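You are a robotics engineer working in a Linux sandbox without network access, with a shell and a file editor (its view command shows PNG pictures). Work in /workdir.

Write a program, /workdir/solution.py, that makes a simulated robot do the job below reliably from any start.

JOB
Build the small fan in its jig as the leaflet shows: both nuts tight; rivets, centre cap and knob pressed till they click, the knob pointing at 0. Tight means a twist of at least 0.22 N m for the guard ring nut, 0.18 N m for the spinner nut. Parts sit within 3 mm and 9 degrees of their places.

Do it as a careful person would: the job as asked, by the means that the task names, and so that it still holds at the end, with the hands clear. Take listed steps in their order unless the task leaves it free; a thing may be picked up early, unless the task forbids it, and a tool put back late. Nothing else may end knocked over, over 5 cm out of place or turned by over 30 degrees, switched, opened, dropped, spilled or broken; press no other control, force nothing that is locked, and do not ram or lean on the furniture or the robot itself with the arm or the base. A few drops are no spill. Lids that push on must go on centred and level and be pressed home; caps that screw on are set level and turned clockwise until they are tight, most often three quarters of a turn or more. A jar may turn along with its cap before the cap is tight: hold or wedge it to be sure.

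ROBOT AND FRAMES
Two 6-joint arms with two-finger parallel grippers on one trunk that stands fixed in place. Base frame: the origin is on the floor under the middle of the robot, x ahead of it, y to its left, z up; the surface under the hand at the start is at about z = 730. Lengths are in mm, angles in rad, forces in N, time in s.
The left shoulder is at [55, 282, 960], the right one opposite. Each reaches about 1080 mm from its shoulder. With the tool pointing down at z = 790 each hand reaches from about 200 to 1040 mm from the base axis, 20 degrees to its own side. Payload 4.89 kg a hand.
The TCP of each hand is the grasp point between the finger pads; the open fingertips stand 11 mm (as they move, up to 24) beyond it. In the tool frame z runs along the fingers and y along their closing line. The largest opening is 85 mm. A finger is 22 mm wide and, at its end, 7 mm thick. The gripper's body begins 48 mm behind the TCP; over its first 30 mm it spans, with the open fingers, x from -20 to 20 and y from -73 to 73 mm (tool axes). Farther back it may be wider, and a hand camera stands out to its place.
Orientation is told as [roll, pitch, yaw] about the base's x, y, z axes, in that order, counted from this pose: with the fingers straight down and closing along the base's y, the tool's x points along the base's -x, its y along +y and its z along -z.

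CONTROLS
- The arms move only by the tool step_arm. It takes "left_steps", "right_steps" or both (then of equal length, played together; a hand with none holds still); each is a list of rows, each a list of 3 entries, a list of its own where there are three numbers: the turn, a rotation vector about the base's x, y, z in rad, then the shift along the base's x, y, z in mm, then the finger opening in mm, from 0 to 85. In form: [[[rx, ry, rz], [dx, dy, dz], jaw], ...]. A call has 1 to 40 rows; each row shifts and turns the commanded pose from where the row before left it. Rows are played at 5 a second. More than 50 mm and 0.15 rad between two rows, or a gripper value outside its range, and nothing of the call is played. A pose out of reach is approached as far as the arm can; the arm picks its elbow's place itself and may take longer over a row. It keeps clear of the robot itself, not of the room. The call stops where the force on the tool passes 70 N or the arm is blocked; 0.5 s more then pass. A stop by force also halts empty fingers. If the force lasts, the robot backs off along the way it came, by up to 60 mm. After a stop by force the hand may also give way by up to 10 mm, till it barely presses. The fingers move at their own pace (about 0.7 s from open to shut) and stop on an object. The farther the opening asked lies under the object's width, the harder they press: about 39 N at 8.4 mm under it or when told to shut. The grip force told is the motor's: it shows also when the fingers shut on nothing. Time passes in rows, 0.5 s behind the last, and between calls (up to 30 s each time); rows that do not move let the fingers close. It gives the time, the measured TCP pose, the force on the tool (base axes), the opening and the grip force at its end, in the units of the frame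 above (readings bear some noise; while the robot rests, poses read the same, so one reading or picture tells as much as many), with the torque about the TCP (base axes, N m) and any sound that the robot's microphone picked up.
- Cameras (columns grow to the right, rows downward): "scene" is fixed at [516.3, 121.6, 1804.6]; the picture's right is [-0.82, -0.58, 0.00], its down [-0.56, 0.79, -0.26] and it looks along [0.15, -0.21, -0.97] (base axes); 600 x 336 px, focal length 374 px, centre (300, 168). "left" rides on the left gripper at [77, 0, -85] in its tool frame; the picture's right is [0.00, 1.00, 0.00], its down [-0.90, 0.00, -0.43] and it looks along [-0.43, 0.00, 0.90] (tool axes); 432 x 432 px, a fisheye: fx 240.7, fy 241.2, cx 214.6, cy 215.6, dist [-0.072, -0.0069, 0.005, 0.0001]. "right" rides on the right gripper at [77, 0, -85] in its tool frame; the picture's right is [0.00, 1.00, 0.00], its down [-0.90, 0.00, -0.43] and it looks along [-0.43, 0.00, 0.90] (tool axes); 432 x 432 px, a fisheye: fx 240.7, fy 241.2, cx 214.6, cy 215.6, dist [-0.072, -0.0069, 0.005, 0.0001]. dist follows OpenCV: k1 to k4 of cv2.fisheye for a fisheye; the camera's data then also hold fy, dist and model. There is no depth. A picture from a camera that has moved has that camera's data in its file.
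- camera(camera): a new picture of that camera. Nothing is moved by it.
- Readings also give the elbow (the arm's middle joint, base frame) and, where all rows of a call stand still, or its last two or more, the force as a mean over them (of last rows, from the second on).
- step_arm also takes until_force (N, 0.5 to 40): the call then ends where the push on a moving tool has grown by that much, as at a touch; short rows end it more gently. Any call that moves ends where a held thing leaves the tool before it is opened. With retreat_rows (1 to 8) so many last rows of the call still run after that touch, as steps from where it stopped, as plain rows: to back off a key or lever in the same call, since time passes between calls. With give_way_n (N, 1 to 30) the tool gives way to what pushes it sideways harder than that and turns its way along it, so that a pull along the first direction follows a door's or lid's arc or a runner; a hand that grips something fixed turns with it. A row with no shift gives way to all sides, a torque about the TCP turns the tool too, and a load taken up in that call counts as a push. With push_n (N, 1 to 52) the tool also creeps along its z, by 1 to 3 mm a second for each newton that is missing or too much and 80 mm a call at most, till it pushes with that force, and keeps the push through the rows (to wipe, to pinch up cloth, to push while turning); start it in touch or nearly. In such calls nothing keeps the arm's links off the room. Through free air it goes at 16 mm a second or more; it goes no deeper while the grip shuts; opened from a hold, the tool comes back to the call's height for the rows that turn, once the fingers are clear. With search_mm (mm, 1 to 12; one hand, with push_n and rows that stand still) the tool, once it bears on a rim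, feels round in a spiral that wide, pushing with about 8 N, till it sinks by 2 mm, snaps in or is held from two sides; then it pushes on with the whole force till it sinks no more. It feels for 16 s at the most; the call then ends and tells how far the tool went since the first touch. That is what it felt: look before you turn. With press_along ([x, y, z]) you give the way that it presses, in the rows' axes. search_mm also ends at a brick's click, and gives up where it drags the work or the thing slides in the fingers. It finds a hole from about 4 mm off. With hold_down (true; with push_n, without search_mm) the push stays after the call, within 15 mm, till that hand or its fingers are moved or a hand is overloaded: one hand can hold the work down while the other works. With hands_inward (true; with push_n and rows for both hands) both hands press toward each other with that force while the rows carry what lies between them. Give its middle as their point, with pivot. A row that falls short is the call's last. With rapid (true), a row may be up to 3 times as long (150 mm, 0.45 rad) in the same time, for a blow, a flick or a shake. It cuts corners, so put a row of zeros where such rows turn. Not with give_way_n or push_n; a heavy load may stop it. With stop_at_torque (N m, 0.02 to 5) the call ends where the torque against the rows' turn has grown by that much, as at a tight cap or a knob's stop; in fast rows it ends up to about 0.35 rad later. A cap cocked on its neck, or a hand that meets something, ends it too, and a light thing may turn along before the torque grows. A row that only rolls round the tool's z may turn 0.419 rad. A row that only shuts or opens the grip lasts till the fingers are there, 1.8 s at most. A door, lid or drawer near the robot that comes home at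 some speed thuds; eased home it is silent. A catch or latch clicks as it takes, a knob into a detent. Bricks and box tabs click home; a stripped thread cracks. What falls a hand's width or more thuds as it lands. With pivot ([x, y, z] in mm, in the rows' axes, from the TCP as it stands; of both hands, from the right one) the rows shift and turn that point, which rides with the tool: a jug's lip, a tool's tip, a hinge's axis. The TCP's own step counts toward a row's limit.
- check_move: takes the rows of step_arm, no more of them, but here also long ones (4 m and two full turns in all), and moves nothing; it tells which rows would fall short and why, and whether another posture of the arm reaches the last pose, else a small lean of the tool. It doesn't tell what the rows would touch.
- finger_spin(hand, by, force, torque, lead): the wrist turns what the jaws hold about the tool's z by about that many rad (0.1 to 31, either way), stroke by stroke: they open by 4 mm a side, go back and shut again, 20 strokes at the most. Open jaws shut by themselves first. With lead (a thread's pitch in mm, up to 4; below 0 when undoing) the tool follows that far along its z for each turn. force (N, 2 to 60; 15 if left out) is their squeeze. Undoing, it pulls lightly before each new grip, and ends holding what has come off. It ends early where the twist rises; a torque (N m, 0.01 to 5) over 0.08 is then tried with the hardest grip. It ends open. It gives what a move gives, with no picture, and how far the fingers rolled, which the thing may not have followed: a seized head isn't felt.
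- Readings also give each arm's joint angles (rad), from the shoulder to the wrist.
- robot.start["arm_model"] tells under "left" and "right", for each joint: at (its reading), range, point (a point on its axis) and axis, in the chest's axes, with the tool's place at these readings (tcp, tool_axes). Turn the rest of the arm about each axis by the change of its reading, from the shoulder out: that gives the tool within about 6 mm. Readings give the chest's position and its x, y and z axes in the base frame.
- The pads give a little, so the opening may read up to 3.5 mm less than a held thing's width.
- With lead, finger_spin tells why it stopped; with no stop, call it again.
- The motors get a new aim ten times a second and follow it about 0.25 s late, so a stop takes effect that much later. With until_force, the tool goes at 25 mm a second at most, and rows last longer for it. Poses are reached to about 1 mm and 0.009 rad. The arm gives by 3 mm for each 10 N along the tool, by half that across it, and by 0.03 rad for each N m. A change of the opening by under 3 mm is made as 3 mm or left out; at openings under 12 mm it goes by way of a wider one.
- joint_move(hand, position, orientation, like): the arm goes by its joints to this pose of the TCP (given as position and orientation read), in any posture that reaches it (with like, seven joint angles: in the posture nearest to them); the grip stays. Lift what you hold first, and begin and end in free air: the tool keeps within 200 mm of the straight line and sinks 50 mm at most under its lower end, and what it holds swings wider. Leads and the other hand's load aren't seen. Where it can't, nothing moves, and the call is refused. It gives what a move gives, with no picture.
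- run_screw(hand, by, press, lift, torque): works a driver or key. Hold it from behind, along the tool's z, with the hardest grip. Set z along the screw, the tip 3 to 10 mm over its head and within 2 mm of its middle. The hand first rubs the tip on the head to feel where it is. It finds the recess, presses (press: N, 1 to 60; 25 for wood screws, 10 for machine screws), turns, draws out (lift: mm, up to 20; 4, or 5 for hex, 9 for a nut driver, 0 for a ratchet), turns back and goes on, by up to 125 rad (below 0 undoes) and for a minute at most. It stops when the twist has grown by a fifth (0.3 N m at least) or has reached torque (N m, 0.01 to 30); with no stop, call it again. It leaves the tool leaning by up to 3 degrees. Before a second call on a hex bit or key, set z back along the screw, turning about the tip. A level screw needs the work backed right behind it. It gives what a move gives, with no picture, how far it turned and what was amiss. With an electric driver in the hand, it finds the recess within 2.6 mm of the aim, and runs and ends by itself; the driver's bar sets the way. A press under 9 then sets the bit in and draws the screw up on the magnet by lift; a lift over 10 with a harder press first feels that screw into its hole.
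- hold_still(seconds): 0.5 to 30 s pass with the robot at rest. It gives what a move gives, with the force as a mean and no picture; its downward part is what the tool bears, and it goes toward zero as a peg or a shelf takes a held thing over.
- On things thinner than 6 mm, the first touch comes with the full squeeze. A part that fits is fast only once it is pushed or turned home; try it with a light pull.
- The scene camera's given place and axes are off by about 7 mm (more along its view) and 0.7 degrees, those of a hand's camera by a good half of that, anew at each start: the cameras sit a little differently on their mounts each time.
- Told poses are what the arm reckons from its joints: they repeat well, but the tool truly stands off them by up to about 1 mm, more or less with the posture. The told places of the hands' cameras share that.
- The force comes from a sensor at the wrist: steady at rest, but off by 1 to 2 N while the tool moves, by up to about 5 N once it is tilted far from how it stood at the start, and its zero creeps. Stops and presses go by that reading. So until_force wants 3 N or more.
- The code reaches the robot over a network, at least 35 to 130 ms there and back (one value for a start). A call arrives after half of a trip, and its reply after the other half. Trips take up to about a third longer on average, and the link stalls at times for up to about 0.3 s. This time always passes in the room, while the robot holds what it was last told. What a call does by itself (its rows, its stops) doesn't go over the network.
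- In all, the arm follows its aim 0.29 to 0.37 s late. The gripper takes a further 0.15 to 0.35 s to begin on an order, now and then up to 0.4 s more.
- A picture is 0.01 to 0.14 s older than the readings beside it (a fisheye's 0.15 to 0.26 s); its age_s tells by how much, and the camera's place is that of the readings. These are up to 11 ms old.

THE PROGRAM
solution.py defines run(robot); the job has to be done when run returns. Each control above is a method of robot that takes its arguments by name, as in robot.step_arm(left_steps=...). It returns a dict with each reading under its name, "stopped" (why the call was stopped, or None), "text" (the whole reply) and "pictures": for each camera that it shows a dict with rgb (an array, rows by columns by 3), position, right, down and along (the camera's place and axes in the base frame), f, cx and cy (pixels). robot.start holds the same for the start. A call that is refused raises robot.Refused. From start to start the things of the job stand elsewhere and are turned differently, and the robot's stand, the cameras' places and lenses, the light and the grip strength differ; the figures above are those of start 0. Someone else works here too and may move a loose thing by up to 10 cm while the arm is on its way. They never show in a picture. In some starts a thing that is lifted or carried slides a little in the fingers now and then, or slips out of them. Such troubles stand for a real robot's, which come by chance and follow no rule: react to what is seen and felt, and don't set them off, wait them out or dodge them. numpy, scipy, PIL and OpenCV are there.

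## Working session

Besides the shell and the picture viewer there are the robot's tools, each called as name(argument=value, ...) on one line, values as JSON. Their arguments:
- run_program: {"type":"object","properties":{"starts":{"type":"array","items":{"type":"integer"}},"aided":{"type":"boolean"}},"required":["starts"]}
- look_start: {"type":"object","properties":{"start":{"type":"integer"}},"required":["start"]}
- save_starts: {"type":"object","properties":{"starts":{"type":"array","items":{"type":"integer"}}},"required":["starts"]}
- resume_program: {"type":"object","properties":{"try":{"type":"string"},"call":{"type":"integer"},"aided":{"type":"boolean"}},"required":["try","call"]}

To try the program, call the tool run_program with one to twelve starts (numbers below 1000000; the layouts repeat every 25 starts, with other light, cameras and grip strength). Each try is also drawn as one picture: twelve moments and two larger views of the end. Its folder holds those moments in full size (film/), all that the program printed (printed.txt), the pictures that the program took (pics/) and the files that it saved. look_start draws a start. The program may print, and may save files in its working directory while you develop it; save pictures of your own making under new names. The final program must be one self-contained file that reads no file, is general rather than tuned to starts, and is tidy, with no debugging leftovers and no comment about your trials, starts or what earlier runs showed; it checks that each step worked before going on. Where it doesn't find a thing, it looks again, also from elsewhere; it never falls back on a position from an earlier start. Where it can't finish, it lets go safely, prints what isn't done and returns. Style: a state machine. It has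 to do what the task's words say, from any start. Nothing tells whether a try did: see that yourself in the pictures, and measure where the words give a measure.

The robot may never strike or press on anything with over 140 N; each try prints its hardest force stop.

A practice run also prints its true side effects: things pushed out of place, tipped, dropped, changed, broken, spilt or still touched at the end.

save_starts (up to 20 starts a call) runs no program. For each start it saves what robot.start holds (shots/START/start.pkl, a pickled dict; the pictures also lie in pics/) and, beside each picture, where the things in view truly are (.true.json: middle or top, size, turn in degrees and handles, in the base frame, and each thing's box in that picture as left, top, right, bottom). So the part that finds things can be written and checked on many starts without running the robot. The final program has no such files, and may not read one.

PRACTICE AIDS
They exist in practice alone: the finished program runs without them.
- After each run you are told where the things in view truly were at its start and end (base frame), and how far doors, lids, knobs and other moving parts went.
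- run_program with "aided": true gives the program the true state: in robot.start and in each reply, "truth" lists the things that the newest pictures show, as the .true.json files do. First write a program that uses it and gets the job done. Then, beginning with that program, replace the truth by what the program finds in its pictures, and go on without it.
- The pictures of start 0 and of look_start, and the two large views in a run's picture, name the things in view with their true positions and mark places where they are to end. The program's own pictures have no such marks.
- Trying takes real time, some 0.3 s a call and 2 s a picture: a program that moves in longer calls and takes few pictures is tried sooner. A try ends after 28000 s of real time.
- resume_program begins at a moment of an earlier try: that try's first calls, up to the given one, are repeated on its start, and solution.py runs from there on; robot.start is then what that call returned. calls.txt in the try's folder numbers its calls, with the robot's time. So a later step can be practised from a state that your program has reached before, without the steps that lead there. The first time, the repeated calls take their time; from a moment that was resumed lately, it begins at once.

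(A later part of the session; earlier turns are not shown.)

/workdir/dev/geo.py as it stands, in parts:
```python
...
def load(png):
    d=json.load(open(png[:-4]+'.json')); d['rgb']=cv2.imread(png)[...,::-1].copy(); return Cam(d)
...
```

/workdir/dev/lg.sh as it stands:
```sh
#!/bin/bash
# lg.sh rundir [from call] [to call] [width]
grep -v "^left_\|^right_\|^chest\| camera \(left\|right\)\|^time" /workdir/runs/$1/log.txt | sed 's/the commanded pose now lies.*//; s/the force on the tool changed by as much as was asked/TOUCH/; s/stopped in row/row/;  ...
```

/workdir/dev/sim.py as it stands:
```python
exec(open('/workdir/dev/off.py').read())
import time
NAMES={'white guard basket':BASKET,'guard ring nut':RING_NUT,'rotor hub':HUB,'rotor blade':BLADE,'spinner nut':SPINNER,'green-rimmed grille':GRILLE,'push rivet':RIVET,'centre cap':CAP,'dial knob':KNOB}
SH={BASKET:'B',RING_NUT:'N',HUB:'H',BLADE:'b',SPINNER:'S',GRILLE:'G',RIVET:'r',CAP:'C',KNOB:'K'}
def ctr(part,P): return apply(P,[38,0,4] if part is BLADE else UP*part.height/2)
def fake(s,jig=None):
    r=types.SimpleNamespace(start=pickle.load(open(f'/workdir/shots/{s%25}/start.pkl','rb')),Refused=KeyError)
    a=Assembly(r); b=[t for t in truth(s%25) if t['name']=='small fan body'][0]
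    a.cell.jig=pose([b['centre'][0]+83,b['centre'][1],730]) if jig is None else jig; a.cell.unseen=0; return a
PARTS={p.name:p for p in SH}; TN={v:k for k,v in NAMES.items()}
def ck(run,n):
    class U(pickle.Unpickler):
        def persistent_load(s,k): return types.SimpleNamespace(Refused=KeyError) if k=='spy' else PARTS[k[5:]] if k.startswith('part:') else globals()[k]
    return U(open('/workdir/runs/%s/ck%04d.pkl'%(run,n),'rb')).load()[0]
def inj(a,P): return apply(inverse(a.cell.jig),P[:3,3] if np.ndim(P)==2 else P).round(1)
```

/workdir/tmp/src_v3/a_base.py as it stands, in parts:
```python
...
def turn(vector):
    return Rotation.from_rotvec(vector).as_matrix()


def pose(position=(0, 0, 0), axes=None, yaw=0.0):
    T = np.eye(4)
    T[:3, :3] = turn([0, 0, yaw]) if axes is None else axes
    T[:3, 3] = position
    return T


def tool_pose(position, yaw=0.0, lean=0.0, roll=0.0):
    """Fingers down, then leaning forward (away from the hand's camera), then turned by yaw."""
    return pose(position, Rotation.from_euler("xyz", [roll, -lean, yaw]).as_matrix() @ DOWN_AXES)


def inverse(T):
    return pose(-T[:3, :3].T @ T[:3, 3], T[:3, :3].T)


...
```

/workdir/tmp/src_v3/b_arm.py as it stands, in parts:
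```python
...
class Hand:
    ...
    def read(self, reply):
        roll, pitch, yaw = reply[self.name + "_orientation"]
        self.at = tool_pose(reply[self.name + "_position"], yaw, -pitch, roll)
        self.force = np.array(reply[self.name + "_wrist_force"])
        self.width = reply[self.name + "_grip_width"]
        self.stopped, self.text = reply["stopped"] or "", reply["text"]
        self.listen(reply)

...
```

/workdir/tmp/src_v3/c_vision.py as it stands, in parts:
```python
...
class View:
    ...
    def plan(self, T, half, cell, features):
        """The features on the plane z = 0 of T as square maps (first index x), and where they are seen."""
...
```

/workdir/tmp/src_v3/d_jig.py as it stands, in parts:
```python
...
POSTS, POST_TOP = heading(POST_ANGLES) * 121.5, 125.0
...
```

```bash
cd /workdir && cat > tmp/riv.py <<'E'
exec(open('/workdir/dev/sim.py').read())
import re,os
for d in sorted(glob.glob('/workdir/runs/023*')):
    run=os.path.basename(d); L=open(d+'/log.txt').read().split('\n')
    cks=sorted(int(f[-8:-4]) for f in glob.glob(d+'/ck*.pkl'))
    for i,l in enumerate(L):
        if l.startswith('HELD rivet'):
            hv=json.loads(l.split('vs plan')[1])
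            n=int(L[i+1].split()[3]); a=ck(run,max(c for c in cks if c<n))
            held=inverse(a.plan.grasp.tool); held=pose(held[:3,3]+hv[:3],turn(hv[3:])@held[:3,:3])
            out=[]
            for m in L[i+2:]:
                if m.startswith('STATE'): break
                g=re.match(r'#(\d+) t\d+ (.) .*d\[(.*?)\] j\d+ (.*)-> (\S+) o (\S+) F (\S+)',m)
                if g and ('until' in g[4]) and float(g[3].split(',')[2])<-3:
                    p=[float(x) for x in g[5].split(',')]; r,pi,y=[float(x) for x in g[6].split(',')]
                    tip=inj(a,tool_pose(p,y,-pi,r)@held); k=np.argmin(np.linalg.norm(POSTS[:,:2]-tip[:2],axis=1))
                    out.append('%s%d off(%.1f,%.1f) h%.1f F%s'%(g[2],k,*(tip-POSTS[k])[:2],tip[2]-120,g[7]))
            print(run[-3:],n,' | '.join(out))
E
python3 tmp/riv.py
```

```text
101 311 R3 off(-0.1,4.2) h1.3 F-0.4,0.3,0.7 | R3 off(-0.6,1.4) h1.0 F-0.3,1.2,1.1
101 340 R0 off(-1.4,-0.3) h6.3 F0.2,0.4,-0.9 | R0 off(-0.6,-0.0) h1.2 F-1.9,2.3,0.2
101 374 R2 off(0.6,0.5) h0.7 F-0.7,-1.2,0.3
101 411 L1 off(1.1,-0.6) h3.8 F0.2,0.9,1.5 | L1 off(0.9,-0.6) h3.1 F-0.5,1.6,1.1
102 314 R3 off(3.8,2.9) h3.9 F0.5,1.5,-0.2 | R3 off(2.1,1.3) h4.2 F1,2.3,-1 | R3 off(0.2,-0.9) h4.9 F0.9,1.7,-0.3 | R3 off(0.1,-1.0) h4.9 F2.9,0.1,-0.7
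102 326 R3 off(2.3,-0.1) h1.3 F0.1,1.5,0.2 | R3 off(1.5,-0.3) h1.0 F4,0.7,-0.2
102 355 R0 off(0.1,-1.7) h5.1 F-0.4,3.4,-0.1 | R0 off(-0.0,-0.9) h1.8 F0.4,2.1,1.9
102 415 L2 off(2.7,-1.2) h0.1 F0.3,0.1,1.9 | L2 off(0.9,-0.6) h0.2 F0.8,-0.4,2.3
102 473 L1 off(1.5,-2.5) h-0.5 F0.8,0.1,2.5 | L1 off(1.4,-1.2) h-0.6 F1.3,-2.6,1.8
103 304 R3 off(1.5,4.2) h4.0 F1.5,0.4,1.1 | R3 off(0.7,1.0) h0.8 F2.4,1.4,1.3
103 333 R0 off(-1.3,-0.8) h9.8 F1.3,0.7,0.8
103 392 L2 off(2.6,0.9) h-1.7 F-0.4,-1.4,0.9 | L2 off(2.2,0.6) h-1.6 F3,-1.2,0.5 | L2 off(-0.4,0.0) h-1.4 F4.4,-1.7,0.5
103 436 L1 off(1.8,-2.8) h7.6 F-0.3,0,0.8 | L1 off(0.9,-1.8) h1.6 F1.6,-3.8,0.2 | L1 off(0.2,-0.5) h1.4 F2.8,-4.2,0.3
104 305 R3 off(1.3,5.6) h4.1 F0.2,-0.7,0.5 | R3 off(-0.2,0.6) h1.0 F1.3,0.8,1.7
104 334 R0 off(-0.4,0.1) h3.8 F-1.6,1.2,-0.1
104 364 R2 off(1.5,1.5) h10.8 F0.3,0.1,0.9
108 306 R3 off(0.1,2.5) h1.1 F0.1,-0.2,1 | R3 off(0.1,1.0) h1.1 F0.3,1.9,0.6
108 337 R0 off(-1.0,-1.4) h1.1 F0.3,0.1,0.7
108 364 R2 off(1.9,0.2) h10.3 F0.4,-0.8,0.1 | R2 off(0.4,-1.0) h0.9 F0.5,-0.9,0.4
108 422 L1 off(0.5,-2.7) h6.4 F0.1,0.4,0.6 | L1 off(0.0,-0.6) h0.3 F0.7,-0.7,0.3
111 339 R3 off(0.5,2.1) h1.3 F-0.5,-0.5,0.4 | R3 off(0.3,0.9) h1.1 F0,0.8,0.3
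111 369 R0 off(-1.0,-1.7) h11.1 F-0.3,-1.1,1.9
111 429 L2 off(1.5,0.8) h0.9 F-0.7,-0.1,1.9
111 486 L1 off(1.7,-0.8) h0.0 F0.6,-0.5,0.5
114 339 R3 off(2.0,3.5) h3.1 F-0.3,-0.1,0.3 | R3 off(0.6,1.0) h1.1 F-0.2,0.5,1
114 368 R0 off(-1.0,-0.3) h0.7 F0.2,0.6,0.7
114 399 R2 off(2.3,-1.1) h4.2 F-0.3,0.4,0.4 | R2 off(2.2,-0.5) h4.7 F0.7,-1.5,1 | R2 off(0.5,-0.6) h5.0 F3.1,-2.6,0.6
114 409 R2 off(-1.1,5.6) h13.6 F-0.3,0.1,0.9
114 449 L2 off(0.6,-1.8) h6.6 F-2.3,-1.5,-0.6 | L2 off(-0.2,-0.5) h5.0 F-1.9,-3,0.7
114 457 L2 off(0.4,-1.2) h6.7 F-0.1,-0.3,-0.7 | L2 off(-0.1,-0.6) h5.1 F-2.2,-1.2,-0.1
114 549 L2 off(0.9,-1.1) h1.8 F-0.2,-0.3,0.8
114 606 L1 off(2.6,-3.1) h10.8 F0.3,0,-0.5 | L1 off(0.0,-1.2) h1.2 F0.4,-3.4,0
115 343 R3 off(2.0,4.8) h4.4 F0.7,-1,0.9 | R3 off(0.2,0.8) h1.1 F1.2,0,1.3
115 372 R0 off(-1.3,-2.1) h9.9 F0.8,0.2,1
115 403 R2 off(1.1,2.1) h6.6 F0.4,0,0.5 | R2 off(0.3,1.3) h1.5 F1.4,0.3,-0.4
115 460 L1 off(0.9,0.4) h7.4 F-1.3,-0.4,0.6
121 306 R3 off(0.2,1.5) h4.0 F1.9,-0.4,1 | R3 off(0.1,0.5) h1.0 F1.7,0,2.1
121 335 R0 off(-1.7,-1.3) h7.8 F1.9,1.6,-0.5
121 366 R2 off(-0.5,1.2) h5.0 F0.2,-0.3,0.2 | R2 off(0.2,0.6) h1.7 F-0.4,0.3,0.7
121 411 L1 off(1.9,-0.4) h2.6 F0.3,0.5,0.7
123 327 R3 off(-0.5,-0.2) h1.0 F0.8,-1,1.2
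123 354 R0 off(-0.6,-1.0) h6.1 F0.8,0.2,0.3 | R0 off(0.2,-1.0) h0.9 F0.6,-0.6,1.2
123 394 L2 off(0.5,1.7) h0.0 F0.7,-1,0.2
123 455 L1 off(1.6,0.2) h2.6 F0.6,-0.3,-0.8
```

```bash
cd /workdir && cat > tmp/moved.py <<'E'
import glob,pickle,os,sys,numpy as np
for d in sorted(glob.glob('/workdir/runs/'+sys.argv[1])):
    last={}; out=[]
    for f in sorted(glob.glob(d+'/v*.pkl')):
        T=pickle.load(open(f,'rb'))['truth'] or []
        for t in T:
            nm=t['name']
            if nm in('push rivet','rotor blade'): continue
            c=np.array(t['centre'])
            if nm in last and np.linalg.norm(c-last[nm])>4 and c[2]<775 and last[nm][2]<775: out.append('%s v%s %s->%s'%(nm,f[-8:-4],last[nm].tolist(),c.tolist()))
            last[nm]=c
    print(os.path.basename(d),out)
E
python3 tmp/moved.py '02[123]*'; grep -l "no longer" runs/*/log.txt
```

```text
021_start2 []
022_start100 []
022_start101 []
022_start102 []
022_start103 []
022_start107 []
022_start114 []
023_start100 ['guard ring nut v0047 [689.0, 45.0, 746.0]->[626.0, 55.0, 764.0]', 'guard ring nut v0054 [626.0, 55.0, 764.0]->[626.0, 55.0, 746.0]', 'green-rimmed grille v0212 [818.0, -328.0, 760.0]->[821.0, -331.0, 760.0]']
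023_start101 []
023_start102 ['centre cap v0491 [676.0, 396.0, 746.0]->[737.0, 473.0, 738.0]']
023_start103 []
023_start104 []
023_start108 []
023_start111 ['guard ring nut v0048 [760.0, -126.0, 746.0]->[668.0, 145.0, 763.0]', 'guard ring nut v0055 [668.0, 145.0, 763.0]->[666.0, 146.0, 746.0]']
023_start114 ['white guard basket v0052 [785.0, 243.0, 764.0]->[784.0, 252.0, 764.0]', 'green-rimmed grille v0156 [768.0, -278.0, 760.0]->[774.0, -223.0, 760.0]']
023_start115 ['guard ring nut v0047 [729.0, 103.0, 746.0]->[676.0, 106.0, 763.0]', 'guard ring nut v0054 [676.0, 106.0, 763.0]->[676.0, 105.0, 746.0]']
023_start118 ['rotor hub v0057 [576.0, 56.0, 748.0]->[550.0, 79.0, 766.0]', 'rotor hub v0064 [550.0, 79.0, 766.0]->[551.0, 79.0, 748.0]']
023_start121 []
023_start123 ['white guard basket v0054 [768.0, 162.0, 764.0]->[768.0, 121.0, 764.0]']
```

```bash
cd /workdir && dev/lg.sh 023_start102 480 500 170 | grep -v "^   off aim"; echo; dev/lg.sh 023_start114 150 160 170 | grep -v "^   off aim"; grep "grille" runs/023_start114/log.txt | cut -c1-200; echo; dev/lg.sh 023_start123 40 58 170 | grep -v "^   off aim"
```

```text
#480 t1113 L  11r d[1.9, -1.3, -7.5] j0 -> 784.8,77.2,907.9 o 0.003,-0.002,-0.264 F 0.4,-0.2,0.8 T 0.05,0.06,0.01 w 0/29 
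#481 t1116 L  9r d[0.0, 0.0, -13.0] j0 {'until_force': 4.0}-> 785,77.2,899.1 o 0.003,-0.002,-0.264 F 0.3,0.1,2.5 T -0.04,0.03,0.02 w 0/29 row 9: TOUCH; 
#482 t1118 L  7r d[0.0, 0.0, 0.0] j0 {'push_n': 30.0, 'press_along': [0, 0, -1]}-> 785.1,77.2,897.6 o 0,-0.003,-0.264 F -5,2.3,30.7 T 0.07,0.23,0.03 w 0/29 heard: snap
#483 t1120 L  5r d[0.0, 0.0, 0.0] j0 {'push_n': 2.0, 'press_along': [0, 0, -1]}-> 785,76.9,898 o 0,0.002,-0.264 F -0.2,-0.1,1.6 T -0.03,-0.02,0.02 w 0/28 
#484 t1121 L  5r d[0.0, 0.0, 22.0] j0 -> 784.5,77.2,919.9 o 0,0.002,-0.264 F 1,-0.1,0.4 T 0.01,0.18,0 w 0/29 
#485 t1124 L  10r d[85.4, -35.4, 10.8] j0 -> 870,42.2,930.8 o 0.002,0.002,0.003 F 0.3,-0.6,1.5 T 0.08,0.07,0 w 0/29 
#486 t1126 L  1r d[0.0, 0.0, 0.0] j85 -> 870,42.2,930.8 o 0.002,0.002,0.003 F 0.4,-0.6,1.4 T 0.09,0.07,0.01 w 85.2/0 
#488 t1129 L  9r d[-41.2, -77.8, 0.0] j85 -> 829.2,-36.1,930.9 o 0.002,0.002,0.003 F 0.2,0.2,1.1 T -0.02,0.06,0.01 w 85.2/0 
FIT follow_fan [487, 489] share 0.46 [0.43, 0.99, -0.72, 0.0, 0.0, 0.0]
FIT follow_fan [487, 489] share 0.45 [-0.01, 0.02, -0.35, 0.0, 0.0, 0.0]
DONE 11 t1129 rivet@[-84.5, 85.3, 132.0] t0 err[1.8, 2.0, 0.0] truetilt 0 dyaw 0 fan [ 0.8 -1.3] 90.1 [([784.0, -8.0, 800.0], -91.0)]
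STATE find n 489 t1129
STATE examine n 489 t1129
#490 t1134 L  22r d[-125.5, 386.2, -130.9] j85 -> 703.3,350.4,799.5 o 0,0.292,0.003 F 0.2,0.2,1.5 T -0.02,-0.01,0.03 w 85.2/0 
#492 t1136 L  9r d[0.0, 89.9, 0.1] j85 -> 703.6,440.3,799.7 o -0.002,0.302,0.003 F 0.8,0.6,1.8 T -0.07,0.05,0.06 w 85.2/0 
EXAM find 0.77 centre cap@[-190.9, 402.7, 17.5] t25 err[-59.2, -77.9, 9.5] truetilt 0 dyaw 0
STATE find n 493 t1136
STATE examine n 493 t1136
#494 t1139 L  8r d[60.6, -11.8, -17.3] j85 -> 764,428.1,782.4 o -0.002,0.3,0.004 F 1.1,0.2,1.4 T -0.04,0.11,0.03 w 85.2/0 
#496 t1142 L  9r d[0.0, 90.1, 0.1] j85 -> 764.1,518.8,783.2 o 0,0.298,-0.005 F 1,0.2,1.7 T -0.02,0.07,0 w 85.2/0 
EXAM choose_grasp 0.66 centre cap@[-130.5, 481.8, 7.6] t0 err[1.0, 1.4, -0.4] truetilt 0 dyaw 0
STATE choose_grasp n 497 t1142
PLAN left cost 0.46 w 49 open 63 pick 6/1 put 6/5 seat
STATE pick n 497 t1142
#498 t1144 L  1r d[0.0, 0.0, 0.0] j63 -> 764.2,518.7,782.7 o 0,0.298,-0.005 F 0.8,0.6,1.7 T -0.08,0.06,0.04 w 63.2/0 
#499 t1147 L  12r d[-26.2, -44.1, -3.3] j63 -> 738.3,474.7,779.3 o -0.002,-0.1,0.299 F 0.3,0.5,1.1 T -0.09,0.06,0 w 63.2/0 
FIT pick [500] share 0.80 [-1.0, -0.58, 0.01, 0.0, -0.0, 0.0]
FIT pick [500] share 0.80 [-1.01, -0.58, 0.01, 0.0, -0.0, 0.0]

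#150 t347 L  1r d[0.0, 0.0, 0.0] j85 -> 773.2,42.9,923.5 o -0.002,0.003,0.002 F 0.1,-0.4,0 T 0.07,0.01,-0.01 w 85.1/0 
#152 t349 L  8r d[-0.1, -101.9, 0.0] j85 -> 773.3,-58.9,923.4 o -0.002,0.003,0.002 F -0.5,-0.3,-0.2 T 0.05,-0.05,0 w 85.1/0 
FIT follow_fan [151, 153] share 0.47 [-0.08, 0.14, -0.3, -0.0, 0.0, 0.0]
FIT follow_fan [151, 153] share 0.46 [-0.04, -0.0, -0.11, -0.0, 0.0, 0.0]
FIT inspect [151, 153] share 0.80 [-1.05, 1.0, 0.33, 0.01, -0.02, -0.0]
FIT inspect [151, 153] share 0.80 [-1.05, 1.0, 0.33, 0.01, -0.02, -0.0]
DONE 2 t349 hub@[-0.0, 1.0, 114.0] t0 err[-0.2, 0.2, -0.1] truetilt 0 dyaw -0 fan [ 1. -0.] 91.9 [([684.0, -8.0, 800.0], -89.0)]
STATE find n 153 t349
STATE examine n 153 t349
#154 t356 L  27r d[-253.0, 531.1, 136.6] j85 -> 520.1,472.2,1059.5 o 0.002,0,0.002 F 0,-0.4,-0.2 T 0.07,-0.01,0.01 w 85.1/0 
#155 t360 R  18r d[115.3, 104.9, -265.4] j85 -> 635.5,-233,794.3 o 0.002,0.304,-0.002 F -0.1,0.6,1.1 T -0.08,-0.03,0.06 w 85.1/0 
#157 t363 R  9r d[-7.0, 84.0, 47.6] j85 -> 628.3,-149.1,842.2 o 0,0.302,-0.002 F -0.5,0.5,0.9 T -0.06,-0.11,0.04 w 85.1/0 
EXAM choose_grasp 0.87 blade@[-174.4, -183.1, 21.7] t4 err[-0.3, -0.1, -0.4] truetilt 0 dyaw -2
STATE choose_grasp n 158 t363
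PLAN right cost 0.05 w 3 open 17 pick 4/-10 put 0/-20 seat
STATE pick n 158 t363
#159 t366 R  1r d[0.0, 0.0, 0.0] j17 -> 628.3,-149.1,842.2 o 0,0.302,-0.002 F -0.5,0.4,1 T -0.04,-0.11,0.03 w 17.3/0 
#160 t368 R  9r d[-49.2, -44.8, -36.7] j17 -> 578.6,-193.8,805.3 o 0.054,0.018,-0.026 F -0.4,0.5,1 T -0.09,-0.07,0.02 w 17.3/0 
FIT pick [161] share 0.73 [-0.27, -0.58, -0.05, -0.0, -0.0, 0.01]
FIT pick [161] share 0.73 [-0.28, -0.58, -0.05, -0.0, -0.0, 0.01]
LOOSE [('rivet', 1.0, [-150.0, -335.0]), ('rivet', 1.0, [-150.0, -378.0]), ('rivet', 1.0, [-195.0, -335.0]), ('centre cap', 1.0, [-170.0, 365.0]), ('blade', 0.91, [-160.0, -183.0]), ('hub', 0.88, [-20
EXAM find 0.83 grille@[-0.6, -269.6, 30.5] t2 err[-6.5, -54.4, 0.4] truetilt 0 dyaw 1
EXAM choose_grasp 0.86 grille@[5.6, -214.8, 30.7] t0 err[-0.3, 0.5, 0.6] truetilt 0 dyaw 0
HELD grille@[1.6, 0.1, 167.2] t2 err[0.5, 0.3, -1.9] truetilt 2 dyaw 0 vs plan [0.96, -0.27, 1.0, 0.0, 0.04, -0.01]
DONE 7 t727 grille@[0.4, 0.3, 149.0] t0 err[0.2, -0.5, -0.1] truetilt 0 dyaw -0 fan [ 1.5 -0.4] 91.7 [([684.0, -8.0, 800.0], -90.0)]

#41 t99 L  1r d[0.0, 0.0, 0.0] j17 -> 781.1,90.6,897.6 o 0,0.298,0 F 0.2,0.1,-1 T -0.01,0.07,-0.01 w 17.2/0 
#42 t102 L  14r d[-14.2, 178.9, -75.5] j17 -> 767.2,269.9,821.8 o 0.005,0.002,0 F 0.3,0,0 T 0,0.04,0.01 w 17.2/0 
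FIT pick [43] share 0.70 [0.75, 0.08, -0.08, -0.0, -0.0, 0.0]
FIT pick [43] share 0.69 [0.74, 0.05, -0.09, -0.0, -0.0, 0.0]
#44 t104 L  4r d[0.5, 0.2, -10.1] j17 -> 767.6,269.8,812 o 0.005,0.002,0 F -0.3,-1,-0.2 T 0.14,-0.05,0.02 w 17.2/0 
#45 t106 L  8r d[0.0, 0.1, -14.1] j17 {'until_force': 5.0}-> 767.7,270,798.2 o 0.005,0.002,0 F 0,-0.4,0.2 T 0.05,0,0.02 w 17.2/0 
#46 t108 L  1r d[0.0, 0.0, 0.0] j0 -> 767.6,270.1,798.2 o 0.005,0.002,0.009 F -0.4,-0.6,-0.1 T 0.1,-0.05,0 w 3.3/46 
#47 t110 L  8r d[0.0, 0.0, 32.0] j0 -> 767.5,270.3,829.4 o 0.007,0.001,0.009 F 0.3,0,-1.8 T 0.06,0.04,0 w 3.3/46 
STATE carry n 47 t110
#48 t112 L  17r d[-0.1, -269.9, 96.2] j0 -> 767.5,174.8,898.8 o 0.004,-0.002,0.009 F 0.1,-0.8,-0.7 T 0.09,0.03,0 w 0/36 row 7: the held thing left the tool; the commanded
SETBACK carry 48 the left hand was held up: row 7: the held thing left the tool; the commanded pose is now the measured one
STATE recover n 48 t112
#49 t114 L  4r d[0.0, 0.0, 0.0] j0 -> 767.5,174.7,898.8 o 0,-0.002,0.009 F 0.2,-0.6,-0.6 T 0.07,0.03,0 w 0/37 
#50 t114 L  1r d[0.0, 0.0, 0.0] j0 -> 767.5,174.7,898.7 o 0,-0.002,0.009 F -0.2,-0.8,-0.7 T 0.1,-0.03,0.01 w 0/36 
#51 t116 L  7r d[0.0, 0.0, 26.0] j0 -> 767.7,174.5,925.1 o 0,-0.002,0.009 F 0.3,0.7,-0.8 T -0.11,0.05,-0.01 w 0/36 
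STATE find n 51 t116
#52 t119 L  8r d[8.9, -108.0, -2.2] j0 -> 776.4,66.4,922.9 o 0,0.302,0 F 0.4,-0.6,-1.1 T 0.08,0.1,-0.04 w 0/36 
#53 t120 L  1r d[0.0, 0.0, 0.0] j85 -> 776.5,66.4,922.8 o 0,0.302,0 F 0.1,-0.5,-1 T 0.06,0.04,-0.04 w 85.1/0 
STATE find n 54 t120
STATE examine n 54 t120
#55 t124 L  6r d[4.9, -17.2, -25.8] j85 -> 780.9,49.7,896.7 o 0,0.302,0 F 0.7,-0.3,-0.6 T 0.04,0.1,-0.02 w 85.1/0 
#57 t127 L  10r d[0.1, 143.9, 0.1] j85 -> 781.1,193.3,896.6 o 0,0.302,0 F 0.3,-0.7,-0.7 T 0.09,0.04,-0.05 w 85.1/0 
EXAM choose_grasp 0.72 basket@[0.7, 228.9, 33.8] t1 err[-0.4, -0.0, -0.7] truetilt 0 dyaw -0
STATE choose_grasp n 58 t127
PLAN left cost 0.03 w 3 open 17 pick 1/5 put 0/22 seat
STATE pick n 58 t127
```

```bash
cd /workdir && for f in $(grep -l "left the tool" runs/*/log.txt); do echo == $f; grep -B3 "^#.*left the tool" $f | grep "^#" | sed 's/F .* w / w /; s/; the commanded.*//; s/stopped in//' | cut -c1-170; done
```

```text
== runs/017_start10/log.txt
#305 t927 R  6r d[0.0, 0.0, -25.0] j26 {'until_force': 6}-> 551.2,-487.2,783.8 o 0,-0.496,0.002  w 26/0 
#306 t929 R  1r d[0.0, 0.0, 0.0] j0 -> 550.9,-487.1,785.1 o 0,-0.498,0.002  w 0/32 
#307 t930 R  6r d[0.0, 0.0, 16.0] j0 -> 550.8,-486.7,792.1 o 0,-0.496,0.002  w 0/34  row 4 (right hand): the held thing left the tool
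== runs/019_start2/log.txt
#316 t988 R  1r d[0.0, 0.0, 0.0] j0 -> 666.1,-341.6,781.7 o -0.023,-0.611,-0.134  w 13.6/39 
#317 t990 R  8r d[0.0, 0.0, 32.0] j0 -> 665.6,-341.8,813 o -0.023,-0.611,-0.134  w 13.6/39 
#318 t993 R  27r d[278.8, 421.2, 99.3] j0 -> 755.1,-205.6,850.5 o -0.021,-0.579,0.073  w 0/30  row 8 (right hand): the held thing left the tool
== runs/022_start103/log.txt
#439 t966 R  1r d[0.0, 0.0, 0.0] j0 -> 728.9,79.2,898.3 o 0.098,-0.124,-0.89  w 0/33 
#440 t967 R  7r d[0.0, 0.0, 26.0] j0 -> 730,78.5,906.8 o 0.098,-0.125,-0.89  w 0/34  row 3 (right hand): the held thing left the tool
== runs/022_start107/log.txt
#191 t416 R  1r d[0.0, 0.0, 0.0] j0 -> 578.8,-320.2,782.1 o 0.059,0.016,-0.021  w 3.2/41 
#192 t419 R  8r d[0.0, 0.0, 32.0] j0 -> 579.5,-320.4,813.9 o 0.059,0.016,-0.021  w 3.2/41 
#193 t421 R  24r d[170.7, 231.8, 81.4] j0 -> 644.2,-231.5,848.8 o 0.019,0.032,-0.811  w 0/37  row 9 (right hand): the held thing left the tool
== runs/023_start100/log.txt
#189 t420 R  1r d[0.0, 0.0, 0.0] j0 -> 629.5,-321,781.6 o 0.059,0.017,-0.028  w 2.9/33 
#190 t422 R  8r d[0.0, 0.0, 32.0] j0 -> 630,-321,813.5 o 0.061,0.018,-0.028  w 2.9/33 
#191 t425 R  26r d[171.4, 296.2, 80.6] j0 -> 687.3,-221.9,907.9 o 0.042,-0.019,0.688  w 0/30  row 9 (right hand): the held thing left the tool
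== runs/023_start111/log.txt
#186 t423 R  3r d[-0.3, -0.1, -9.9] j17 -> 627.8,-272.3,796.3 o 0.066,-0.065,-0.035  w 16.3/0 
#187 t425 R  8r d[0.0, 0.8, -14.1] j17 {'until_force': 5.0}-> 627.3,-271.4,781.6 o 0.066,-0.065,-0.035  w 16.3/0 
#188 t427 R  1r d[0.0, 0.0, 0.0] j0 -> 627.4,-271.6,781.7 o 0.058,-0.068,-0.033  w 3.1/36 
#189 t429 R  8r d[0.0, 0.0, 32.0] j0 -> 627.3,-271.4,814.1 o 0.058,-0.068,-0.033  w 0/34  row 8 (right hand): the held thing left the tool
== runs/023_start114/log.txt
#44 t100 L  1r d[0.0, 0.0, 0.0] j0 -> 764.8,349.1,797.4 o 0,0,0.192  w 3.2/42 
#45 t103 L  8r d[0.0, 0.0, 32.0] j0 -> 764.3,349.2,829.6 o 0.001,0,0.192  w 3.2/42 
#46 t104 L  16r d[2.7, -249.3, 94.9] j0 -> 764.9,310.6,888.9 o 0.004,-0.004,0.164  w 0/38  row 4 (left hand): the held thing left the tool
#206 t453 R  3r d[0.0, 0.0, -9.9] j17 -> 579.3,-115.5,795.6 o 0.059,0.016,-0.017  w 16.3/0 
#207 t455 R  8r d[-0.1, 0.8, -14.1] j17 {'until_force': 5.0}-> 578.9,-114.6,781.5 o 0.059,0.016,-0.017  w 16.3/0 
#208 t456 R  1r d[0.0, 0.0, 0.0] j0 -> 578.9,-114.6,781.4 o 0.059,0.016,-0.017  w 2.9/42 
#209 t459 R  8r d[0.0, 0.0, 32.0] j0 -> 578.7,-114.7,813.3 o 0.059,0.016,-0.017  w 0/38  row 8 (right hand): the held thing left the tool
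== runs/023_start115/log.txt
#215 camera right
#216 t519 R  3r d[-0.1, -0.4, -4.2] j0 -> 708.6,113.6,787.1 o 0.002,-0.004,-0.028  w 2.8/42 
#217 t522 R  12r d[0.0, 0.0, -18.0] j0 {'until_force': 4.0}-> 709.5,113.4,777.6 o 0.002,-0.004,-0.028  w 0/34  row 9 (right hand): the held thing left the tool
== runs/023_start123/log.txt
#46 t108 L  1r d[0.0, 0.0, 0.0] j0 -> 767.6,270.1,798.2 o 0.005,0.002,0.009  w 3.3/46 
#47 t110 L  8r d[0.0, 0.0, 32.0] j0 -> 767.5,270.3,829.4 o 0.007,0.001,0.009  w 3.3/46 
#48 t112 L  17r d[-0.1, -269.9, 96.2] j0 -> 767.5,174.8,898.8 o 0.004,-0.002,0.009  w 0/36  row 7 (left hand): the held thing left the tool
```

```bash
cd /workdir && dev/lg.sh 023_start115 190 232 190 | grep -v "^   off aim\|^FIT\|^STATE"; echo; dev/lg.sh 023_start111 188 212 190 | grep -v "^   off aim\|^FIT\|^STATE"
```

```text
#190 t464 R  8r d[0.0, 0.0, 32.0] j0 -> 673.8,-192.2,814.7 o 0.059,-0.22,-0.042 F 0.5,0.3,0.3 T -0.03,0.11,0.01 w 3.1/41 
#191 t469 R  19r d[227.7, 185.3, 80.3] j0 -> 901.9,-6.8,894.9 o 0.005,-0.239,0.01 F 0.4,-0.8,0.7 T 0.11,0.1,0.06 w 3.1/41 
HELD blade@[53.2, 2.1, 134.0] t0 err[-0.3, 1.5, 0.5] truetilt 2 dyaw 0 vs plan [0.82, 1.17, -0.23, 0.0, -0.0, 0.01]
#193 t470 R  3r d[-0.6, -2.0, -3.9] j0 -> 901.2,-8.5,891.2 o 0.005,-0.248,0.01 F 0.4,0.1,-0.4 T 0,0.08,0.02 w 3.1/42 
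#194 t472 R  14r d[0.0, 0.0, -20.0] j0 {'until_force': 4.0}-> 901.5,-8.8,886.9 o 0.005,-0.246,0.01 F 0.1,-0.6,0.9 T 0.11,0.06,0.06 w 3.1/42 row 6: TOUCH; 
#195 t479 R  7r d[0.0, 0.0, 0.0] j0 {'push_n': 6.0, 'press_along': [0, 0, -1], 'search_mm': 2.0}-> 900.4,-6.6,872.8 o 0,-0.237,0.005 F 0.3,-0.5,1.8 T 0.07,0.06,0.05 w 2.8/42 the right tool w
#196 t481 R  1r d[0.0, 0.0, 0.0] j11 -> 900.4,-6.6,872.8 o 0,-0.237,0.005 F 0.6,-0.1,0 T 0.01,0.1,0.02 w 10.8/0 
#197 t483 R  7r d[0.0, 0.0, 26.0] j11 -> 900.6,-6.9,898.6 o 0,-0.237,0.005 F 0.6,-1.2,-0.8 T 0.18,0.09,0.06 w 10.8/0 
#198 t485 R  7r d[-27.5, -50.8, 25.3] j11 -> 873.3,-57.3,924.4 o 0,-0.005,0 F 0.8,0,-0.3 T 0.02,0.12,0.01 w 10.8/0 
#199 t487 R  1r d[0.0, 0.0, 0.0] j85 -> 873.3,-57.3,924.3 o 0,-0.005,0 F 0.7,-0.2,0.1 T 0.04,0.1,0.01 w 85/0 
#201 t490 R  7r d[-34.0, 82.6, -0.1] j85 -> 839,25,923.7 o 0,-0.005,0 F 0.4,-0.3,0.5 T 0.06,0.04,0.01 w 85/0 
DONE 4 t490 blade@[51.8, 1.7, 112.7] t0 err[0.3, 1.2, 3.2] truetilt 5 dyaw -0 fan [0.3 0.9] 91.0 [([784.0, -8.0, 800.0], -89.0)]
#203 t494 R  18r d[-103.0, -252.3, -129.0] j85 -> 736.5,-227,794.8 o 0.002,0.3,0.002 F 1.5,0.2,0.2 T -0.02,0.18,0.04 w 85/0 
#205 t497 R  9r d[-0.2, -84.1, 0.1] j85 -> 735.9,-311.5,794.8 o 0.002,0.3,0 F 2,0.4,0.3 T -0.05,0.25,0.04 w 85/0 
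EXAM choose_grasp 0.89 blade@[-174.3, -261.3, 21.5] t4 err[1.0, 1.4, -0.0] truetilt 0 dyaw -2
PLAN right cost 0.05 w 3 open 17 pick 4/-2 put 0/-32 board
#207 t500 R  1r d[0.0, 0.0, 0.0] j17 -> 735.9,-311.5,794.9 o 0.002,0.3,0 F 2.1,0.2,0.1 T -0.01,0.27,0.02 w 17.1/0 
#208 t503 R  10r d[-56.6, 39.8, 10.8] j17 -> 679.6,-271,806 o 0.062,0.016,-0.031 F 1.1,0.5,0.5 T -0.07,0.16,0.04 w 17.1/0 
#210 t504 R  4r d[-0.3, -0.1, -10.1] j17 -> 679.3,-271.2,795.7 o 0.059,0.012,-0.025 F 0.9,0.1,0 T -0.02,0.13,0.03 w 17.1/0 
#211 t507 R  7r d[0.0, 0.8, -14.0] j17 {'until_force': 5.0}-> 679.4,-271.2,782 o 0.059,0.015,-0.024 F 1.1,0.2,0.1 T -0.03,0.17,0.03 w 17.1/0 
#212 t508 R  1r d[0.0, 0.0, 0.0] j0 -> 679.4,-271.2,782 o 0.059,0.015,-0.024 F 0.4,0,0 T -0.01,0.07,0.02 w 2.8/42 
#213 t511 R  8r d[0.0, 0.0, 32.0] j0 -> 678.9,-270.4,813.4 o 0.059,0.015,-0.024 F 1,-0.1,-0.3 T 0.01,0.14,0.02 w 2.8/41 
#214 t518 R  32r d[29.7, 384.4, -22.3] j0 -> 708.9,113.7,791.1 o 0.002,-0.003,-0.037 F 1.4,-0.5,-0.1 T 0.07,0.2,0.02 w 2.8/42 
#216 t519 R  3r d[-0.1, -0.4, -4.2] j0 -> 708.6,113.6,787.1 o 0.002,-0.004,-0.028 F 1,0.3,0.6 T -0.04,0.14,0.01 w 2.8/42 
#217 t522 R  12r d[0.0, 0.0, -18.0] j0 {'until_force': 4.0}-> 709.5,113.4,777.6 o 0.002,-0.004,-0.028 F 1.3,0,1.4 T 0.03,0.21,0.01 w 0/34 row 9: the held thing left the tool; the commanded p
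SETBACK lay_down 217 the right hand was held up: row 9: the held thing left the tool; the commanded pose is now the measured one
#218 t524 R  4r d[0.0, 0.0, 0.0] j0 -> 709.5,113.5,777.7 o 0.002,-0.004,-0.028 F 1.6,-0.1,1.1 T 0.04,0.22,0.01 w 0/34 
#219 t524 R  1r d[0.0, 0.0, 0.0] j0 -> 709.5,113.5,777.7 o 0.002,-0.004,-0.028 F 1.4,0,0.8 T 0.02,0.19,0.01 w 0/34 
#220 t527 R  7r d[0.0, 0.0, 26.0] j0 -> 709.2,113.4,803.3 o 0.002,-0.004,-0.028 F 0.8,0.4,-0.9 T -0.05,0.13,0 w 0/34 
#221 t532 R  25r d[-189.4, -450.9, 256.5] j0 -> 519.6,-337.4,1060.2 o -0.002,0,-0.002 F 1.4,0.2,-0.1 T -0.01,0.22,0.01 w 0/34 
#222 t538 L  22r d[230.7, -317.6, -170.3] j85 -> 750.6,154.4,890 o 0,0.302,0.003 F -0.7,-0.8,1.6 T 0.12,-0.15,0.01 w 84.7/0 
#224 t540 L  9r d[0.0, -83.9, -0.1] j85 -> 750.5,70.9,889.7 o 0,0.302,0.003 F -0.4,-1.3,1.7 T 0.18,-0.12,-0.02 w 84.7/0 
EXAM choose_grasp 0.84 blade@[-144.8, 121.1, 13.6] t3 err[-0.2, 0.7, 1.2] truetilt 13 dyaw -3
PLAN left cost 0.18 w 3 open 17 pick 3/11 put 0/139 seat
#226 t544 L  1r d[0.0, 0.0, 0.0] j17 -> 750.5,70.9,889.7 o 0,0.302,0.003 F -0.6,-1.2,1.3 T 0.18,-0.13,-0.02 w 16.4/0 
#227 t547 L  12r d[-42.1, 46.3, -92.3] j17 -> 708.4,117.2,797.2 o -0.052,-0.017,-0.042 F -0.5,0.9,1.6 T -0.11,-0.04,0.01 w 16.4/0 
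#229 t549 L  3r d[0.5, 0.4, -9.8] j17 -> 709,117.7,787.2 o -0.047,-0.012,-0.004 F -0.4,0,1.2 T -0.01,-0.04,0 w 16.4/0 
#230 t551 L  7r d[0.0, -0.8, -13.9] j17 {'until_force': 5.0}-> 709.4,116.4,773.4 o -0.047,-0.012,-0.004 F -0.1,0,0.8 T 0.01,0.02,0 w 16.4/0 
#231 t552 L  1r d[0.0, 0.0, 0.0] j0 -> 709.3,115.9,774.6 o -0.051,-0.016,-0.005 F -0.5,-0.3,2.2 T -0.11,-0.06,-0.04 w 3.1/41 
#232 t555 L  8r d[0.0, 0.0, 32.0] j0 -> 709.2,116.3,805.4 o -0.049,-0.014,-0.005 F -0.2,0.6,-0.3 T -0.09,0.02,-0.02 w 3.1/42 

#188 t427 R  1r d[0.0, 0.0, 0.0] j0 -> 627.4,-271.6,781.7 o 0.058,-0.068,-0.033 F 0,0.4,0.1 T -0.04,0.02,-0.01 w 3.1/36 
#189 t429 R  8r d[0.0, 0.0, 32.0] j0 -> 627.3,-271.4,814.1 o 0.058,-0.068,-0.033 F -0.1,0.3,-0.4 T -0.05,-0.02,-0.01 w 0/34 row 8: the held thing left the tool; the commanded pose is now the
SETBACK pick 189 the right hand was held up: row 8: the held thing left the tool; the commanded pose is now the measured one
#190 t430 R  4r d[0.0, 0.0, 0.0] j0 -> 627.4,-271.4,814 o 0.058,-0.068,-0.033 F -0.3,0.3,-0.6 T -0.05,-0.05,-0.01 w 0/34 
#191 t431 R  1r d[0.0, 0.0, 0.0] j0 -> 627.4,-271.4,814 o 0.058,-0.068,-0.033 F -0.4,0.3,-0.6 T -0.05,-0.05,-0.02 w 0/34 
#192 t433 R  7r d[0.0, 0.0, 26.0] j0 -> 627.2,-271.4,839.9 o 0.058,-0.068,-0.033 F -0.3,-0.1,-0.2 T 0.01,-0.04,-0.02 w 0/34 
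#193 t436 R  10r d[52.2, 115.4, 2.1] j0 -> 680,-156.1,842 o -0.002,0.3,-0.001 F 0.5,0.4,-0.1 T -0.05,0.07,0.01 w 0/34 
#194 t438 R  1r d[0.0, 0.0, 0.0] j85 -> 680,-156.1,842.1 o -0.002,0.3,-0.001 F 0.7,0.6,-0.1 T -0.08,0.08,0.01 w 85.2/0 
#196 t440 R  8r d[-3.6, 84.0, 23.8] j85 -> 676.2,-72.2,866.4 o -0.002,0.3,-0.001 F 0.5,0.4,0.1 T -0.05,0.05,0 w 85.2/0 
EXAM choose_grasp 0.84 blade@[-174.1, -105.9, 21.6] t4 err[-0.0, 0.0, -0.1] truetilt 0 dyaw -2
PLAN right cost 0.17 w 3 open 17 pick 5/-18 put 5/-19 seat
#198 t443 R  1r d[0.0, 0.0, 0.0] j17 -> 676.2,-72.2,866.4 o -0.002,0.3,-0.001 F 0.3,0.5,0 T -0.05,0.04,0 w 16.8/0 
#199 t445 R  10r d[-48.6, -44.7, -59.8] j17 -> 627.5,-116.8,806.4 o 0.059,-0.061,-0.036 F -0.5,0,-0.1 T -0.01,-0.07,-0.01 w 16.8/0 
#201 t447 R  4r d[0.0, 0.6, -10.1] j17 -> 627.4,-116.1,796 o 0.061,-0.068,-0.021 F -0.1,0,-0.4 T 0.01,-0.03,0 w 16.8/0 
#202 t449 R  7r d[0.0, 0.8, -13.9] j17 {'until_force': 5.0}-> 627.1,-115.2,782.2 o 0.061,-0.068,-0.021 F -0.1,0.2,-0.3 T -0.03,-0.03,-0.01 w 16.8/0 
#203 t450 R  1r d[0.0, 0.0, 0.0] j0 -> 627.1,-115.1,782.2 o 0.061,-0.068,-0.021 F -0.2,0.3,-0.1 T -0.03,-0.03,0 w 2.9/36 
#204 t453 R  8r d[0.0, 0.0, 32.0] j0 -> 626.8,-115.5,814.1 o 0.061,-0.066,-0.021 F -0.2,-0.2,-0.6 T 0.03,-0.03,-0.01 w 2.9/37 
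#205 t457 R  18r d[227.1, 107.1, 80.6] j0 -> 854.1,-8.3,895.3 o 0.004,-0.08,0 F -0.7,0,-0.6 T 0,-0.11,0 w 2.9/37 
HELD blade@[53.5, 0.2, 135.2] t0 err[0.8, 0.7, 0.5] truetilt 1 dyaw 0 vs plan [-0.82, -0.27, -0.29, 0.0, 0.0, -0.0]
#207 t458 R  3r d[-0.4, -0.3, -4.6] j0 -> 853.6,-8.4,890.7 o -0.005,-0.103,-0.009 F -0.6,0.1,-0.4 T -0.02,-0.1,0 w 2.9/36 
#208 t460 R  5r d[0.1, 0.0, -0.1] j0 -> 853.6,-8.4,890.6 o -0.005,-0.103,-0.009 F -0.4,0.3,-0.5 T -0.05,-0.05,-0.01 w 2.9/37 
#209 t462 R  5r d[0.1, -0.1, -0.1] j0 -> 854.7,-8.3,890.5 o -0.005,-0.103,-0.009 F -0.3,-0.3,-0.7 T 0.05,-0.06,0 w 2.9/36 
#210 t463 R  5r d[-0.2, -0.1, 0.0] j0 -> 853.6,-8.7,890 o -0.005,-0.103,-0.009 F -0.5,0.3,-0.3 T -0.05,-0.07,-0.01 w 2.9/37 
#211 t465 R  5r d[0.1, 0.1, 0.1] j0 -> 853.9,-8.6,890.1 o -0.005,-0.103,-0.009 F 0,-0.1,-0.4 T 0.02,0,0 w 2.9/36 
#212 t468 R  14r d[0.0, 0.0, -20.0] j0 {'until_force': 4.0}-> 854.2,-8.7,872.7 o -0.005,-0.101,-0.009 F -0.9,0,3.1 T -0.01,-0.01,-0.01 w 2.9/36 
```

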